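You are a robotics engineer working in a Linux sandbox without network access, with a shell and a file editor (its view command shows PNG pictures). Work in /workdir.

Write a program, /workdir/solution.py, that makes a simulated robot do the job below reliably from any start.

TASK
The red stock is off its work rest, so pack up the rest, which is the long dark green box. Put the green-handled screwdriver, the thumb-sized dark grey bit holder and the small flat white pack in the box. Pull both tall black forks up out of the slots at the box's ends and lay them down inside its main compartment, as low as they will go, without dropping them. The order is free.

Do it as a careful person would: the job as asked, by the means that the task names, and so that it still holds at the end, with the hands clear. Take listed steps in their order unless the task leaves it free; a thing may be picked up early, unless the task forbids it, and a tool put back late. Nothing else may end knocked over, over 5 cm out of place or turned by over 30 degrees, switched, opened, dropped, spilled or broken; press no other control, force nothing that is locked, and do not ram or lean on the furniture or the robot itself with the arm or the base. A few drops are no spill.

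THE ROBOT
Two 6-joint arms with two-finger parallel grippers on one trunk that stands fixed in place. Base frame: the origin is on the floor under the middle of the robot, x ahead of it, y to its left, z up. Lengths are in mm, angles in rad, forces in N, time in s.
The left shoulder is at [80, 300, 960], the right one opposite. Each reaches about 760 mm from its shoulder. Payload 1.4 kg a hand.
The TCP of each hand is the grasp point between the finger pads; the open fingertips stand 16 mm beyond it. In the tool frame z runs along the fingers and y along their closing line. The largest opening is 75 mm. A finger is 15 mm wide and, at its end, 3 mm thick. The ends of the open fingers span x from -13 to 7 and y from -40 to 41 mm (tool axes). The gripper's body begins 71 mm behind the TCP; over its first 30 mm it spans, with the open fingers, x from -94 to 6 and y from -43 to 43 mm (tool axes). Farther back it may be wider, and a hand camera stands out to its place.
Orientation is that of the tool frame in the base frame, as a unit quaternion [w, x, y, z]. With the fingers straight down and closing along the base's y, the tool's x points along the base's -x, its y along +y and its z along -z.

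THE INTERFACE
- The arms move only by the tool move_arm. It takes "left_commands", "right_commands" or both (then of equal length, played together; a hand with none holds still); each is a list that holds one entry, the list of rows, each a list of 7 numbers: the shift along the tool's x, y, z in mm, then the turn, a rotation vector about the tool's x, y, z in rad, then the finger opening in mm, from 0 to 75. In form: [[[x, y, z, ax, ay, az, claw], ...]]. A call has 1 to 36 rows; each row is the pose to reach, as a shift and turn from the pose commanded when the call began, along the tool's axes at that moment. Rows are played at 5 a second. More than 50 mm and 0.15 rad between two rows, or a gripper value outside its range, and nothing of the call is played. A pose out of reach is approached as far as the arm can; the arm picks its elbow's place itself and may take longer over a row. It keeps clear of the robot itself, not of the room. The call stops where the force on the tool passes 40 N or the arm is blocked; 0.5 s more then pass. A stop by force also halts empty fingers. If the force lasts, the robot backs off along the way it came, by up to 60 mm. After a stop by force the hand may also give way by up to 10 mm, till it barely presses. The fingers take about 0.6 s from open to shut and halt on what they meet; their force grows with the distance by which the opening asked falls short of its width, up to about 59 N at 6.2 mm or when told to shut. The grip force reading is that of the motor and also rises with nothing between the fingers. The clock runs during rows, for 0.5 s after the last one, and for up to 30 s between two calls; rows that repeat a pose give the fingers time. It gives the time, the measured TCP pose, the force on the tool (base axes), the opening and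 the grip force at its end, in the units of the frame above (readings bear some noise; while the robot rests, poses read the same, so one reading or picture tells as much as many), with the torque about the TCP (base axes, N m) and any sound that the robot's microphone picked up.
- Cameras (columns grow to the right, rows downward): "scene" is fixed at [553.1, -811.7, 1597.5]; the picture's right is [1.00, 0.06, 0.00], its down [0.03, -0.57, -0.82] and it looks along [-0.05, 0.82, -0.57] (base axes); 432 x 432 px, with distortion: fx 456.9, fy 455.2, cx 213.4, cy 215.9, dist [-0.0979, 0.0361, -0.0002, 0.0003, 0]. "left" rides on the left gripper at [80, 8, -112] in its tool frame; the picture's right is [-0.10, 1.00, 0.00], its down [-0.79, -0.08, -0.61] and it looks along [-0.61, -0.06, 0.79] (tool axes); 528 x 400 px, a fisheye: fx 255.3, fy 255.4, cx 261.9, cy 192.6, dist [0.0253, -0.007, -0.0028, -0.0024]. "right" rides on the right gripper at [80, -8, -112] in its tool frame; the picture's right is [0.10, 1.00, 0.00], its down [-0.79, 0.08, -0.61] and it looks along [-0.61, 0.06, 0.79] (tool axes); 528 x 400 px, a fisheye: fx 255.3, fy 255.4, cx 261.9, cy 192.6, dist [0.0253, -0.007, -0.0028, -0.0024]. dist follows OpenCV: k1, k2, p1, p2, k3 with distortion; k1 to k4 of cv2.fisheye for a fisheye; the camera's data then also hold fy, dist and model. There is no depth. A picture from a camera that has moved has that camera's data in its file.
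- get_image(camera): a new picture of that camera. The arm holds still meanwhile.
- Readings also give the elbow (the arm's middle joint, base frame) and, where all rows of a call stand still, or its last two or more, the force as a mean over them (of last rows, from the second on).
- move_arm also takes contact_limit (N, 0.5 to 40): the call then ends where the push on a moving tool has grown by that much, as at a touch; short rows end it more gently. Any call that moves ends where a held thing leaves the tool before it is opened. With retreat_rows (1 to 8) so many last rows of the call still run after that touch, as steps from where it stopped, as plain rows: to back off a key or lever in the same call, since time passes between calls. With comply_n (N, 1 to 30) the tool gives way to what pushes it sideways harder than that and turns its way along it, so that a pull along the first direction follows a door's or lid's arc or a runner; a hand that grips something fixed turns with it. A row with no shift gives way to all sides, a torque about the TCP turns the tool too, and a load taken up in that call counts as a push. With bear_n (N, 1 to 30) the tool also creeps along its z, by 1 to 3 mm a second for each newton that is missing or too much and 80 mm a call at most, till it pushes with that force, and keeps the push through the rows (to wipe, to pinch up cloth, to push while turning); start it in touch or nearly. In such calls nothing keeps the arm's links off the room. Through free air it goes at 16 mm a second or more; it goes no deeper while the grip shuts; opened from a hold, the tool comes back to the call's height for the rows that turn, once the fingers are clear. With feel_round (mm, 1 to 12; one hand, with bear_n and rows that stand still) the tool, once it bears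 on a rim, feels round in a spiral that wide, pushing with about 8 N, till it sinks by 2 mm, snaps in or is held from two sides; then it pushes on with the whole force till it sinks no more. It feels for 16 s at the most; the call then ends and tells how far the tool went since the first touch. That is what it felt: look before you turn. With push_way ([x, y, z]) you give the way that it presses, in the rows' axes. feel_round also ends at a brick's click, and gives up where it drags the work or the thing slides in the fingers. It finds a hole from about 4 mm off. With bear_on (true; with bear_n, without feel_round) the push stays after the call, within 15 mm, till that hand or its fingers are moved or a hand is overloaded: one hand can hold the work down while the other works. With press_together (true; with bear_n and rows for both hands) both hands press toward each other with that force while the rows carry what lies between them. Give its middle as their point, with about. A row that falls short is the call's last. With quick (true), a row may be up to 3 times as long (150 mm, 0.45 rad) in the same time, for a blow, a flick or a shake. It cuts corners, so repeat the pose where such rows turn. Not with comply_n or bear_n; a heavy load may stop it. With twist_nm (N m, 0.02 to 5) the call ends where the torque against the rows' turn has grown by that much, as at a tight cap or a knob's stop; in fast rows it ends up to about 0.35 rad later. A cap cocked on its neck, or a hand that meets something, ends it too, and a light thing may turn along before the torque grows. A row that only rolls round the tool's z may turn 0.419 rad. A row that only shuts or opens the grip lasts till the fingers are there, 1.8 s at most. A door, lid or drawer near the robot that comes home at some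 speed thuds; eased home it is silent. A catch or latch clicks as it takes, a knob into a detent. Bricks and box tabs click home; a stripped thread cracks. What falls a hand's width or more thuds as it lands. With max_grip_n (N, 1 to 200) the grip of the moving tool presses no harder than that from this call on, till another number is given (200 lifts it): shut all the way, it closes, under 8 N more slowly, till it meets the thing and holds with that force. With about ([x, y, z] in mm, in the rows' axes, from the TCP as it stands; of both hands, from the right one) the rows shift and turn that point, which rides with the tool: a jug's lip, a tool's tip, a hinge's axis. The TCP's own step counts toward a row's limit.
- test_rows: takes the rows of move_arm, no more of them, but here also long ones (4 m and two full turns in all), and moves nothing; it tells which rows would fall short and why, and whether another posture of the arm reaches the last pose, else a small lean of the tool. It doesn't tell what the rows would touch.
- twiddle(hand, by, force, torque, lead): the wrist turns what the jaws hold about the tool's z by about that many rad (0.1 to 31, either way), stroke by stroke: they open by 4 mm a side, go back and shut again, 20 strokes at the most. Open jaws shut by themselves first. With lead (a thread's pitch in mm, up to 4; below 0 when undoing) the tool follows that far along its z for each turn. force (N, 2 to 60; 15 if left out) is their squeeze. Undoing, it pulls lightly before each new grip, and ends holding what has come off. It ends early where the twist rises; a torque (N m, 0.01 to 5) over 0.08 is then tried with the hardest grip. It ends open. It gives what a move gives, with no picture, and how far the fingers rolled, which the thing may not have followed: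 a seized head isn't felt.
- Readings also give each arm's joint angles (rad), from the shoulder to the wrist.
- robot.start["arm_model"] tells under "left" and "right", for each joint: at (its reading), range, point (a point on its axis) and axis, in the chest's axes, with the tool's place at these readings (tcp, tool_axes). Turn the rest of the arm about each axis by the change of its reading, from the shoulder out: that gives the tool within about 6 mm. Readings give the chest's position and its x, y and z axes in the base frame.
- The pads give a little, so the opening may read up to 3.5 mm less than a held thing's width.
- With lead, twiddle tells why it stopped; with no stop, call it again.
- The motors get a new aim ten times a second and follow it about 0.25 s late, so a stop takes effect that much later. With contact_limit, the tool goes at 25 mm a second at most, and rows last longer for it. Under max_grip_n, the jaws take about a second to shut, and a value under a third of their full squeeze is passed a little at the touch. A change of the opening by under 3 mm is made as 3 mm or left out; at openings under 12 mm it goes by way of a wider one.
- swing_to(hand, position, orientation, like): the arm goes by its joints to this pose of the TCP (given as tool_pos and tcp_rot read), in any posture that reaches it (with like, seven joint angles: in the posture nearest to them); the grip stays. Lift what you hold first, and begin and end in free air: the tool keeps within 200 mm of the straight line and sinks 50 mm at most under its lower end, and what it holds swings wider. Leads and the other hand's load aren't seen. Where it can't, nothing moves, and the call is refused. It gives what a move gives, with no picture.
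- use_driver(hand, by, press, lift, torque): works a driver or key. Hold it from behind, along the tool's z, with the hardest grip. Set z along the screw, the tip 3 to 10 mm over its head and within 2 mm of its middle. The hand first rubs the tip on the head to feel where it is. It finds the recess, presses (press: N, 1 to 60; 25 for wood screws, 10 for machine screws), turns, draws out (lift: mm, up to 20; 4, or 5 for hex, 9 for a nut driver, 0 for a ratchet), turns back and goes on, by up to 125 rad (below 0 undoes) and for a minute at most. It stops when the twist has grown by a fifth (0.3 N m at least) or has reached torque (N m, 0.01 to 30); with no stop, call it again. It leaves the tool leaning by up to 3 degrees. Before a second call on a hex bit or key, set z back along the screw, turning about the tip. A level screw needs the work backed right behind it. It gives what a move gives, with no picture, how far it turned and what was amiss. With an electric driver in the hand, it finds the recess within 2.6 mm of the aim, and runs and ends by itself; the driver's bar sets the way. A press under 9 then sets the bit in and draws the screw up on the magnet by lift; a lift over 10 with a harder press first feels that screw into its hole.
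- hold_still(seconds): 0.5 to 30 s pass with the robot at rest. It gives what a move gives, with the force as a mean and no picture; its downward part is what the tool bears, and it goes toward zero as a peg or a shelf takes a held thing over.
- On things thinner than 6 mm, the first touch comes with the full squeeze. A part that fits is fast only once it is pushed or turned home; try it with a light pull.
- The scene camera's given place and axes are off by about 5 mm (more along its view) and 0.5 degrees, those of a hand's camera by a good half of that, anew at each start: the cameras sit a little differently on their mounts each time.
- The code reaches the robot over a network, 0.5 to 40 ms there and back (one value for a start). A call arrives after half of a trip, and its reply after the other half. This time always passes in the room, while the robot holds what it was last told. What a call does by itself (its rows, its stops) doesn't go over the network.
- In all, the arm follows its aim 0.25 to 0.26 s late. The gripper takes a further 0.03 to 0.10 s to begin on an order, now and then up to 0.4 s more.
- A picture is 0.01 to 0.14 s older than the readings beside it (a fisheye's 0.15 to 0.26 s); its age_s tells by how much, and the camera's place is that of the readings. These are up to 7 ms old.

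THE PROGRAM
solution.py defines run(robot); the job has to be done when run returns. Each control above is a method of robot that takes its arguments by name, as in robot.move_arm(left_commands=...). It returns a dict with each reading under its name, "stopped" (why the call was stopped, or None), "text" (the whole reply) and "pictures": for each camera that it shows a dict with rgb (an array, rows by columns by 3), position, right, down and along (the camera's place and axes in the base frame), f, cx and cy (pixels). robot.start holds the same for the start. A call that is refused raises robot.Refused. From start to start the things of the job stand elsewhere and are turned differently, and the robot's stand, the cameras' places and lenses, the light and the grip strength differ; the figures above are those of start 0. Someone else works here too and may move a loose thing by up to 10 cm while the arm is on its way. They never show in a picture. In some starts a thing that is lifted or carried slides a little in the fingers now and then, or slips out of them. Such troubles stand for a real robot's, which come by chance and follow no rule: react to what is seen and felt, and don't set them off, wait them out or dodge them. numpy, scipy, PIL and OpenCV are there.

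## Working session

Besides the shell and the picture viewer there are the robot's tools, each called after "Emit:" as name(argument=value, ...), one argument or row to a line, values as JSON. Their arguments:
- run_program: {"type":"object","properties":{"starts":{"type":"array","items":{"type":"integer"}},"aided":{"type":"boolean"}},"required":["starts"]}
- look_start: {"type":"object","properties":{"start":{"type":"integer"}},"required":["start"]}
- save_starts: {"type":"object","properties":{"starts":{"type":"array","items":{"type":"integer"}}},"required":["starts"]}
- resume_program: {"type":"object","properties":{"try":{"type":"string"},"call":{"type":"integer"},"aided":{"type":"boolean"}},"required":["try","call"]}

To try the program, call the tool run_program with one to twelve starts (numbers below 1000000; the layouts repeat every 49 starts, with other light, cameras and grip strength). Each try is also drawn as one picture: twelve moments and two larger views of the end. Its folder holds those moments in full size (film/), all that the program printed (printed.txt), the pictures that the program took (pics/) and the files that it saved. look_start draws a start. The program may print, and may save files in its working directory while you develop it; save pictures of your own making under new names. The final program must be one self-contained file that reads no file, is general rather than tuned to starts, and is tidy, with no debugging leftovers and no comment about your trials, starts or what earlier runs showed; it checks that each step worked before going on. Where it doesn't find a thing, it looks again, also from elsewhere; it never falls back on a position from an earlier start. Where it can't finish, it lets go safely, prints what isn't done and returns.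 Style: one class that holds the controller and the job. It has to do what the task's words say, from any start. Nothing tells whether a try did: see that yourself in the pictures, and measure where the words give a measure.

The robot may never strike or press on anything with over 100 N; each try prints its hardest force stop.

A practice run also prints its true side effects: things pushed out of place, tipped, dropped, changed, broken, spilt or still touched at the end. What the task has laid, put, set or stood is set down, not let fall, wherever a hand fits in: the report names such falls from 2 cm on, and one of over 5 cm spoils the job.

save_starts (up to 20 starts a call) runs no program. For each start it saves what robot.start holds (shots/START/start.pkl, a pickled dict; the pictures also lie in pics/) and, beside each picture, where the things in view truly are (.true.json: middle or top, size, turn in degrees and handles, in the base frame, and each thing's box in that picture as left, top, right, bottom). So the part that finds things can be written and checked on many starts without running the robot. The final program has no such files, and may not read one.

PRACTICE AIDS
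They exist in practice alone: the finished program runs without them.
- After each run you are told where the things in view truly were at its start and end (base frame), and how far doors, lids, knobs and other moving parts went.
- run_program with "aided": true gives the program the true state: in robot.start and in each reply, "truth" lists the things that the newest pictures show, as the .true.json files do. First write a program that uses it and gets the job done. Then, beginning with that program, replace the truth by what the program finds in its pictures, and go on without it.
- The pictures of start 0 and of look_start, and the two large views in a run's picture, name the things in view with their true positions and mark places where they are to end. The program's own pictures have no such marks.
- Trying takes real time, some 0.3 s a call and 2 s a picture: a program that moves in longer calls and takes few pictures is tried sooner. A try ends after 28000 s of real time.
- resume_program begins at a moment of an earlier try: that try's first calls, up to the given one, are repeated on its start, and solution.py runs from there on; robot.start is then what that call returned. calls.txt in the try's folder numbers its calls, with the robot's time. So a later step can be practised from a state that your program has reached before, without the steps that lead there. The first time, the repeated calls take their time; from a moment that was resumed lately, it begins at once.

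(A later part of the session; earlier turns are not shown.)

Emit:
run_program(
  starts=[9,3,37,4,24,5,8,16],
  aided=true,
)

```text
start 9: the program ran to its end; ended at 724 s after 344 calls; force stops 0; side effects: none; picture: runs/016_start9/film.png
truly, at the start (base frame, mm): green hex driver middle [421.0, 336.0, 911.0], turned -90.0 degrees; green range box middle [680.0, 160.0, 957.0], turned -90.0 degrees; grey bit holder middle [479.0, 142.0, 926.0], turned -95.0 degrees; white patch pack middle [499.0, -38.0, 925.0], turned -45.0 degrees; narrow rest fork middle [678.0, -100.0, 1065.0], turned -90.0 degrees; wide rest fork middle [678.0, 413.0, 1059.0], turned -90.0 degrees; yellow rag middle [490.0, 615.0, 946.0], its own corners [[479.0, 546.0, 933.0], [476.0, 665.0, 902.0], [509.0, 664.0, 901.0], [538.0, 588.0, 972.0]], 42% lying open; top tool unit drawer middle [612.0, 565.0, 779.0], slid to 0.0 (shut 0.0, open 475.0); right counter cupboard door middle [414.0, -332.0, 511.0], turned to 0.0 degrees (shut 0.0, open 108.0); steel parts tray middle [700.0, -320.0, 909.0], turned -94.0 degrees; second tool unit drawer middle [612.0, 565.0, 635.0], slid to 0.0 (shut 0.0, open 475.0); red rifle stock middle [559.0, -692.0, 923.0], turned -90.0 degrees; barrelled rifle action middle [452.0, -797.0, 919.0], turned -90.0 degrees; job card middle [672.0, 730.0, 900.0], its own corners [[631.0, 791.0, 900.0], [637.0, 665.0, 900.0], [713.0, 669.0, 900.0], [707.0, 795.0, 900.0]], 100% lying open
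truly, at the end (base frame, mm): green range box middle [680.0, 160.0, 957.0], turned -90.0 degrees; grey bit holder middle [618.0, 298.0, 938.0], turned -75.0 degrees; white patch pack middle [621.0, 230.0, 937.0], turned -4.0 degrees; narrow rest fork middle [737.0, 42.0, 967.0], turned 147.0 degrees; wide rest fork middle [697.0, 41.0, 952.0], turned -33.0 degrees; yellow rag middle [490.0, 615.0, 946.0], its own corners [[479.0, 546.0, 933.0], [476.0, 665.0, 902.0], [509.0, 664.0, 901.0], [538.0, 588.0, 972.0]], 42% lying open; bore solvent bottle middle [500.0, 600.0, 940.0], turned -90.0 degrees; barrelled rifle action middle [452.0, -797.0, 919.0], turned -90.0 degrees
truly, parts that move: top tool unit drawer slides from 0 (shut) to 475 (open) mm: 0 at the start, 0 to 0 on the way, 0 at the end; right counter cupboard door turns from 0 (shut) to 108 (open) degrees: 0 at the start, 0 to 0 on the way, 0 at the end; second tool unit drawer slides from 0 (shut) to 475 (open) mm: 0 at the start, 0 to 0 on the way, 0 at the end; oil spray button slides from 0 (shut) to 3 (open) mm: -0 at the start, -0 to -0 on the way, -0 at the end; left counter cupboard door turns from 0 (shut) to 108 (open) degrees: 0 at the start, 0 to 0 on the way, 0 at the end; ink pad lid turns from 0 (shut) to 150 (open) degrees: 150 at the start, 150 to 150 on the way, 150 at the end
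All is packed.
tops [[912.0, 992.0], [919.0, 1015.0]] 1358 s real

start 3: the program ran to its end; ended at 915 s after 434 calls; force stops 0; side effects: none; picture: runs/016_start3/film.png
truly, at the start (base frame, mm): green hex driver middle [371.0, 236.0, 911.0], turned -90.0 degrees; green range box middle [630.0, 60.0, 957.0], turned -90.0 degrees; grey bit holder middle [467.0, 3.0, 926.0], turned 102.0 degrees; white patch pack middle [423.0, 50.0, 925.0], turned 145.0 degrees; narrow rest fork middle [628.0, -200.0, 1065.0], turned -90.0 degrees; wide rest fork middle [628.0, 313.0, 1059.0], turned -90.0 degrees; bore solvent bottle middle [450.0, 500.0, 940.0], turned -90.0 degrees; yellow rag middle [440.0, 515.0, 946.0], its own corners [[429.0, 446.0, 933.0], [426.0, 565.0, 902.0], [459.0, 564.0, 901.0], [488.0, 488.0, 972.0]], 42% lying open; gun oil spray can middle [634.0, 176.0, 942.0], turned -3.0 degrees; oil spray button middle [630.0, 96.0, 942.0], slid to -0.0 (shut 0.0, open 3.0); barrelled rifle action middle [402.0, -897.0, 919.0], turned -90.0 degrees; top tool unit drawer middle [562.0, 465.0, 779.0], slid to 0.0 (shut 0.0, open 475.0); red rifle stock middle [509.0, -792.0, 923.0], turned -90.0 degrees; white degreaser can middle [648.0, 57.0, 938.0], turned -64.0 degrees; flat black jag case middle [706.0, 191.0, 923.0], turned -90.0 degrees; steel parts tray middle [650.0, -420.0, 909.0], turned -94.0 degrees
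truly, at the end (base frame, mm): green range box middle [636.0, 59.0, 957.0], turned -89.0 degrees; grey bit holder middle [569.0, 141.0, 938.0], turned 105.0 degrees; white patch pack middle [562.0, 206.0, 937.0], turned 95.0 degrees; narrow rest fork middle [683.0, -56.0, 966.0], turned -19.0 degrees; wide rest fork middle [646.0, -59.0, 954.0], turned -19.0 degrees; yellow rag middle [440.0, 515.0, 946.0], its own corners [[429.0, 446.0, 933.0], [426.0, 565.0, 902.0], [459.0, 564.0, 901.0], [488.0, 488.0, 972.0]], 42% lying open; bore solvent bottle middle [450.0, 500.0, 940.0], turned -90.0 degrees
truly, parts that move: oil spray button slides from 0 (shut) to 3 (open) mm: -0 at the start, -0 to -0 on the way, -0 at the end; top tool unit drawer slides from 0 (shut) to 475 (open) mm: 0 at the start, 0 to 0 on the way, 0 at the end; second tool unit drawer slides from 0 (shut) to 475 (open) mm: 0 at the start, 0 to 0 on the way, 0 at the end; left counter cupboard door turns from 0 (shut) to 108 (open) degrees: 0 at the start, 0 to 0 on the way, 0 at the end
bit holder: the hand does not get to it
bit holder: it is no longer where it was
bit holder: the box has moved
All is packed.
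tops [[912.0, 996.0], [912.0, 1020.0]] 1568 s real

start 37: the program ran to its end; ended at 862 s after 420 calls; force stops 0; side effects: none; picture: runs/016_start37/film.png
truly, at the start (base frame, mm): green hex driver middle [421.0, 186.0, 911.0], turned -90.0 degrees; green range box middle [680.0, 10.0, 957.0], turned -90.0 degrees; grey bit holder middle [477.0, 121.0, 926.0], turned 105.0 degrees; white patch pack middle [444.0, -33.0, 925.0], turned -37.0 degrees; narrow rest fork middle [678.0, -250.0, 1065.0], turned -90.0 degrees; wide rest fork middle [678.0, 263.0, 1059.0], turned -90.0 degrees; bore solvent bottle middle [500.0, 450.0, 940.0], turned -90.0 degrees; yellow rag middle [490.0, 465.0, 946.0], its own corners [[479.0, 396.0, 933.0], [476.0, 515.0, 902.0], [509.0, 514.0, 901.0], [538.0, 438.0, 972.0]], 42% lying open; top tool unit drawer middle [612.0, 415.0, 779.0], slid to 0.0 (shut 0.0, open 475.0); second tool unit drawer middle [612.0, 415.0, 635.0], slid to 0.0 (shut 0.0, open 475.0); gun oil spray can middle [684.0, 126.0, 942.0], turned -3.0 degrees; steel parts tray middle [700.0, -470.0, 909.0], turned -94.0 degrees; right counter cupboard door middle [414.0, -482.0, 511.0], turned to 0.0 degrees (shut 0.0, open 108.0); left counter cupboard door middle [414.0, -86.0, 511.0], turned to 0.0 degrees (shut 0.0, open 108.0)
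truly, at the end (base frame, mm): green hex driver middle [674.0, -62.0, 923.0], turned -145.0 degrees; green range box middle [680.0, 10.0, 957.0], turned -90.0 degrees; grey bit holder middle [626.0, 160.0, 938.0], turned 118.0 degrees; white patch pack middle [623.0, 107.0, 937.0], turned -1.0 degrees; narrow rest fork middle [684.0, -110.0, 978.0], turned -92.0 degrees; wide rest fork middle [698.0, -108.0, 953.0], turned -92.0 degrees; yellow rag middle [490.0, 465.0, 946.0], its own corners [[479.0, 396.0, 933.0], [476.0, 515.0, 902.0], [509.0, 514.0, 901.0], [538.0, 438.0, 972.0]], 42% lying open; bore solvent bottle middle [500.0, 450.0, 940.0], turned -90.0 degrees
truly, parts that move: top tool unit drawer slides from 0 (shut) to 475 (open) mm: 0 at the start, 0 to 0 on the way, 0 at the end; second tool unit drawer slides from 0 (shut) to 475 (open) mm: 0 at the start, 0 to 0 on the way, 0 at the end; right counter cupboard door turns from 0 (shut) to 108 (open) degrees: 0 at the start, 0 to 0 on the way, 0 at the end; left counter cupboard door turns from 0 (shut) to 108 (open) degrees: 0 at the start, 0 to 0 on the way, 0 at the end; oil spray button slides from 0 (shut) to 3 (open) mm: -0 at the start, -0 to -0 on the way, -0 at the end
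All is packed.
tops [[912.0, 993.0], [934.0, 1021.0]] 1578 s real

start 4: the program ran to its end; ended at 792 s after 376 calls; force stops 0; side effects: none; picture: runs/016_start4/film.png
truly, at the start (base frame, mm): green hex driver middle [371.0, 286.0, 911.0], turned -90.0 degrees; green range box middle [630.0, 110.0, 957.0], turned -90.0 degrees; grey bit holder middle [447.0, 134.0, 926.0], turned -69.0 degrees; white patch pack middle [409.0, -81.0, 925.0], turned -88.0 degrees; narrow rest fork middle [628.0, -150.0, 1065.0], turned -90.0 degrees; wide rest fork middle [628.0, 363.0, 1059.0], turned -90.0 degrees; bore solvent bottle middle [450.0, 550.0, 940.0], turned -90.0 degrees; yellow rag middle [440.0, 565.0, 946.0], its own corners [[429.0, 496.0, 933.0], [426.0, 615.0, 902.0], [459.0, 614.0, 901.0], [488.0, 538.0, 972.0]], 42% lying open; barrelled rifle action middle [402.0, -847.0, 919.0], turned -90.0 degrees; gun oil spray can middle [634.0, 226.0, 942.0], turned -3.0 degrees; red rifle stock middle [509.0, -742.0, 923.0], turned -90.0 degrees; oil spray button middle [630.0, 146.0, 942.0], slid to -0.0 (shut 0.0, open 3.0); white degreaser can middle [648.0, 107.0, 938.0], turned -64.0 degrees; top tool unit drawer middle [562.0, 515.0, 779.0], slid to 0.0 (shut 0.0, open 475.0); flat black jag case middle [706.0, 241.0, 923.0], turned -90.0 degrees; degreaser cap middle [695.0, 130.0, 938.0], turned -64.0 degrees
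truly, at the end (base frame, mm): green range box middle [636.0, 110.0, 957.0], turned -91.0 degrees; grey bit holder middle [574.0, 222.0, 938.0], turned -70.0 degrees; white patch pack middle [580.0, 261.0, 937.0], turned -99.0 degrees; narrow rest fork middle [691.0, -5.0, 966.0], turned -25.0 degrees; wide rest fork middle [654.0, -6.0, 954.0], turned -25.0 degrees; yellow rag middle [440.0, 565.0, 946.0], its own corners [[429.0, 496.0, 933.0], [426.0, 615.0, 902.0], [459.0, 614.0, 901.0], [488.0, 538.0, 972.0]], 42% lying open
truly, parts that move: oil spray button slides from 0 (shut) to 3 (open) mm: -0 at the start, -0 to -0 on the way, -0 at the end; top tool unit drawer slides from 0 (shut) to 475 (open) mm: 0 at the start, 0 to 0 on the way, 0 at the end; second tool unit drawer slides from 0 (shut) to 475 (open) mm: 0 at the start, 0 to 0 on the way, 0 at the end; left counter cupboard door turns from 0 (shut) to 108 (open) degrees: 0 at the start, 0 to 0 on the way, 0 at the end
bit holder: the box has moved
All is packed.
tops [[912.0, 996.0], [912.0, 1019.0]] 1467 s real

start 24: the program ran to its end; ended at 807 s after 372 calls; force stops 0; side effects: none; picture: runs/016_start24/film.png
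truly, at the start (base frame, mm): green hex driver middle [421.0, 86.0, 911.0], turned -90.0 degrees; green range box middle [680.0, -90.0, 957.0], turned -90.0 degrees; grey bit holder middle [404.0, -171.0, 926.0], turned -142.0 degrees; white patch pack middle [435.0, -132.0, 925.0], turned 81.0 degrees; narrow rest fork middle [678.0, -350.0, 1065.0], turned -90.0 degrees; wide rest fork middle [678.0, 163.0, 1059.0], turned -90.0 degrees; yellow rag middle [490.0, 365.0, 946.0], its own corners [[479.0, 296.0, 933.0], [476.0, 415.0, 902.0], [509.0, 414.0, 901.0], [538.0, 338.0, 972.0]], 42% lying open; bore solvent bottle middle [500.0, 350.0, 940.0], turned -90.0 degrees; top tool unit drawer middle [612.0, 315.0, 779.0], slid to 0.0 (shut 0.0, open 475.0); second tool unit drawer middle [612.0, 315.0, 635.0], slid to 0.0 (shut 0.0, open 475.0); job card middle [672.0, 480.0, 900.0], its own corners [[631.0, 541.0, 900.0], [637.0, 415.0, 900.0], [713.0, 419.0, 900.0], [707.0, 545.0, 900.0]], 100% lying open; left counter cupboard door middle [414.0, -186.0, 511.0], turned to 0.0 degrees (shut 0.0, open 108.0); white degreaser can middle [698.0, -93.0, 938.0], turned -64.0 degrees
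truly, at the end (base frame, mm): green hex driver middle [684.0, -188.0, 923.0], turned -33.0 degrees; green range box middle [680.0, -90.0, 957.0], turned -90.0 degrees; grey bit holder middle [630.0, -60.0, 938.0], turned 173.0 degrees; white patch pack middle [626.0, 58.0, 937.0], turned 85.0 degrees; narrow rest fork middle [674.0, -209.0, 977.0], turned -87.0 degrees; wide rest fork middle [703.0, -201.0, 953.0], turned 93.0 degrees; yellow rag middle [490.0, 365.0, 946.0], its own corners [[479.0, 296.0, 933.0], [476.0, 415.0, 902.0], [509.0, 414.0, 901.0], [538.0, 338.0, 972.0]], 42% lying open; bore solvent bottle middle [500.0, 350.0, 940.0], turned -90.0 degrees
truly, parts that move: top tool unit drawer slides from 0 (shut) to 475 (open) mm: 0 at the start, 0 to 0 on the way, 0 at the end; second tool unit drawer slides from 0 (shut) to 475 (open) mm: 0 at the start, 0 to 0 on the way, 0 at the end; left counter cupboard door turns from 0 (shut) to 108 (open) degrees: 0 at the start, 0 to 0 on the way, 0 at the end; oil spray button slides from 0 (shut) to 3 (open) mm: -0 at the start, -0 to -0 on the way, -0 at the end; ink pad lid turns from 0 (shut) to 150 (open) degrees: 150 at the start, 150 to 150 on the way, 150 at the end
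All is packed.
tops [[912.0, 994.0], [932.0, 1022.0]] 1457 s real

start 5: the program ran to its end; ended at 746 s after 350 calls; force stops 0; side effects: none; picture: runs/016_start5/film.png
truly, at the start (base frame, mm): green hex driver middle [371.0, 136.0, 911.0], turned -90.0 degrees; green range box middle [630.0, -40.0, 957.0], turned -90.0 degrees; grey bit holder middle [423.0, 31.0, 926.0], turned 115.0 degrees; white patch pack middle [373.0, -184.0, 925.0], turned -1.0 degrees; narrow rest fork middle [628.0, -300.0, 1065.0], turned -90.0 degrees; wide rest fork middle [628.0, 213.0, 1059.0], turned -90.0 degrees; yellow rag middle [440.0, 415.0, 946.0], its own corners [[429.0, 346.0, 933.0], [426.0, 465.0, 902.0], [459.0, 464.0, 901.0], [488.0, 388.0, 972.0]], 42% lying open; bore solvent bottle middle [450.0, 400.0, 940.0], turned -90.0 degrees; top tool unit drawer middle [562.0, 365.0, 779.0], slid to 0.0 (shut 0.0, open 475.0); gun oil spray can middle [634.0, 76.0, 942.0], turned -3.0 degrees; job card middle [622.0, 530.0, 900.0], its own corners [[581.0, 591.0, 900.0], [587.0, 465.0, 900.0], [663.0, 469.0, 900.0], [657.0, 595.0, 900.0]], 100% lying open; steel parts tray middle [650.0, -520.0, 909.0], turned -94.0 degrees
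truly, at the end (base frame, mm): green hex driver middle [593.0, -174.0, 923.0], turned 152.0 degrees; green range box middle [630.0, -40.0, 957.0], turned -90.0 degrees; grey bit holder middle [568.0, 113.0, 938.0], turned 128.0 degrees; narrow rest fork middle [619.0, -157.0, 976.0], turned -98.0 degrees; wide rest fork middle [669.0, -156.0, 952.0], turned -98.0 degrees; yellow rag middle [440.0, 415.0, 946.0], its own corners [[429.0, 346.0, 933.0], [426.0, 465.0, 902.0], [459.0, 464.0, 901.0], [488.0, 388.0, 972.0]], 42% lying open; bore solvent bottle middle [450.0, 400.0, 940.0], turned -90.0 degrees
truly, parts that move: top tool unit drawer slides from 0 (shut) to 475 (open) mm: 0 at the start, 0 to 0 on the way, 0 at the end; oil spray button slides from 0 (shut) to 3 (open) mm: -0 at the start, -0 to -0 on the way, -0 at the end; ink pad lid turns from 0 (shut) to 150 (open) degrees: 150 at the start, 150 to 150 on the way, 150 at the end
All is packed.
tops [[912.0, 992.0], [933.0, 1018.0]] 1362 s real

start 8: the program ran to its end; ended at 730 s after 356 calls; force stops 0; side effects: none; picture: runs/016_start8/film.png
truly, at the start (base frame, mm): green hex driver middle [421.0, 286.0, 911.0], turned -90.0 degrees; green range box middle [680.0, 110.0, 957.0], turned -90.0 degrees; grey bit holder middle [516.0, 46.0, 926.0], turned -129.0 degrees; white patch pack middle [416.0, -112.0, 925.0], turned 84.0 degrees; narrow rest fork middle [678.0, -150.0, 1065.0], turned -90.0 degrees; wide rest fork middle [678.0, 363.0, 1059.0], turned -90.0 degrees; yellow rag middle [490.0, 565.0, 946.0], its own corners [[479.0, 496.0, 933.0], [476.0, 615.0, 902.0], [509.0, 614.0, 901.0], [538.0, 538.0, 972.0]], 42% lying open; top tool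 unit drawer middle [612.0, 515.0, 779.0], slid to 0.0 (shut 0.0, open 475.0); job card middle [672.0, 680.0, 900.0], its own corners [[631.0, 741.0, 900.0], [637.0, 615.0, 900.0], [713.0, 619.0, 900.0], [707.0, 745.0, 900.0]], 100% lying open; right counter cupboard door middle [414.0, -382.0, 511.0], turned to 0.0 degrees (shut 0.0, open 108.0); steel parts tray middle [700.0, -370.0, 909.0], turned -94.0 degrees; second tool unit drawer middle [612.0, 515.0, 635.0], slid to 0.0 (shut 0.0, open 475.0)
truly, at the end (base frame, mm): green range box middle [682.0, 110.0, 957.0], turned -90.0 degrees; grey bit holder middle [625.0, 260.0, 938.0], turned -130.0 degrees; white patch pack middle [623.0, 211.0, 937.0], turned 91.0 degrees; narrow rest fork middle [738.0, -4.0, 964.0], turned 162.0 degrees; wide rest fork middle [698.0, -2.0, 954.0], turned -18.0 degrees; yellow rag middle [490.0, 565.0, 946.0], its own corners [[479.0, 496.0, 933.0], [476.0, 615.0, 902.0], [509.0, 614.0, 901.0], [538.0, 538.0, 972.0]], 42% lying open; bore solvent bottle middle [500.0, 550.0, 940.0], turned -90.0 degrees
truly, parts that move: top tool unit drawer slides from 0 (shut) to 475 (open) mm: 0 at the start, 0 to 0 on the way, 0 at the end; right counter cupboard door turns from 0 (shut) to 108 (open) degrees: 0 at the start, 0 to 0 on the way, 0 at the end; second tool unit drawer slides from 0 (shut) to 475 (open) mm: 0 at the start, 0 to 0 on the way, 0 at the end; oil spray button slides from 0 (shut) to 3 (open) mm: -0 at the start, -0 to -0 on the way, -0 at the end; left counter cupboard door turns from 0 (shut) to 108 (open) degrees: 0 at the start, 0 to 0 on the way, 0 at the end
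All is packed.
tops [[912.0, 997.0], [917.0, 1012.0]] 1303 s real

start 16: the program ran to its end; ended at 777 s after 360 calls; force stops 0; side effects: none; picture: runs/016_start16/film.png
truly, at the start (base frame, mm): green hex driver middle [421.0, 336.0, 911.0], turned -90.0 degrees; green range box middle [680.0, 160.0, 957.0], turned -90.0 degrees; grey bit holder middle [509.0, 219.0, 926.0], turned -42.0 degrees; white patch pack middle [498.0, 119.0, 925.0], turned 8.0 degrees; narrow rest fork middle [678.0, -100.0, 1065.0], turned -90.0 degrees; wide rest fork middle [678.0, 413.0, 1059.0], turned -90.0 degrees; yellow rag middle [490.0, 615.0, 946.0], its own corners [[479.0, 546.0, 933.0], [476.0, 665.0, 902.0], [509.0, 664.0, 901.0], [538.0, 588.0, 972.0]], 42% lying open; top tool unit drawer middle [612.0, 565.0, 779.0], slid to 0.0 (shut 0.0, open 475.0); right counter cupboard door middle [414.0, -332.0, 511.0], turned to 0.0 degrees (shut 0.0, open 108.0); steel parts tray middle [700.0, -320.0, 909.0], turned -94.0 degrees; red rifle stock middle [559.0, -692.0, 923.0], turned -90.0 degrees; barrelled rifle action middle [452.0, -797.0, 919.0], turned -90.0 degrees; second tool unit drawer middle [612.0, 565.0, 635.0], slid to 0.0 (shut 0.0, open 475.0); job card middle [672.0, 730.0, 900.0], its own corners [[631.0, 791.0, 900.0], [637.0, 665.0, 900.0], [713.0, 669.0, 900.0], [707.0, 795.0, 900.0]], 100% lying open
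truly, at the end (base frame, mm): green hex driver middle [701.0, 25.0, 923.0], turned 166.0 degrees; green range box middle [684.0, 160.0, 957.0], turned -91.0 degrees; grey bit holder middle [619.0, 299.0, 938.0], turned -41.0 degrees; white patch pack middle [621.0, 190.0, 937.0], turned 84.0 degrees; narrow rest fork middle [740.0, 46.0, 969.0], turned 145.0 degrees; wide rest fork middle [693.0, 44.0, 954.0], turned -35.0 degrees; yellow rag middle [490.0, 615.0, 946.0], its own corners [[479.0, 546.0, 933.0], [476.0, 665.0, 902.0], [509.0, 664.0, 901.0], [538.0, 588.0, 972.0]], 42% lying open; bore solvent bottle middle [500.0, 600.0, 940.0], turned -90.0 degrees
truly, parts that move: top tool unit drawer slides from 0 (shut) to 475 (open) mm: 0 at the start, 0 to 0 on the way, 0 at the end; right counter cupboard door turns from 0 (shut) to 108 (open) degrees: 0 at the start, 0 to 0 on the way, 0 at the end; second tool unit drawer slides from 0 (shut) to 475 (open) mm: 0 at the start, 0 to 0 on the way, 0 at the end; oil spray button slides from 0 (shut) to 3 (open) mm: -0 at the start, -0 to -0 on the way, -0 at the end; left counter cupboard door turns from 0 (shut) to 108 (open) degrees: 0 at the start, 0 to 0 on the way, 0 at the end; ink pad lid turns from 0 (shut) to 150 (open) degrees: 150 at the start, 150 to 150 on the way, 150 at the end
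narrow fork: the box has moved
All is packed.
tops [[912.0, 997.0], [923.0, 1014.0]] 1407 s real
```

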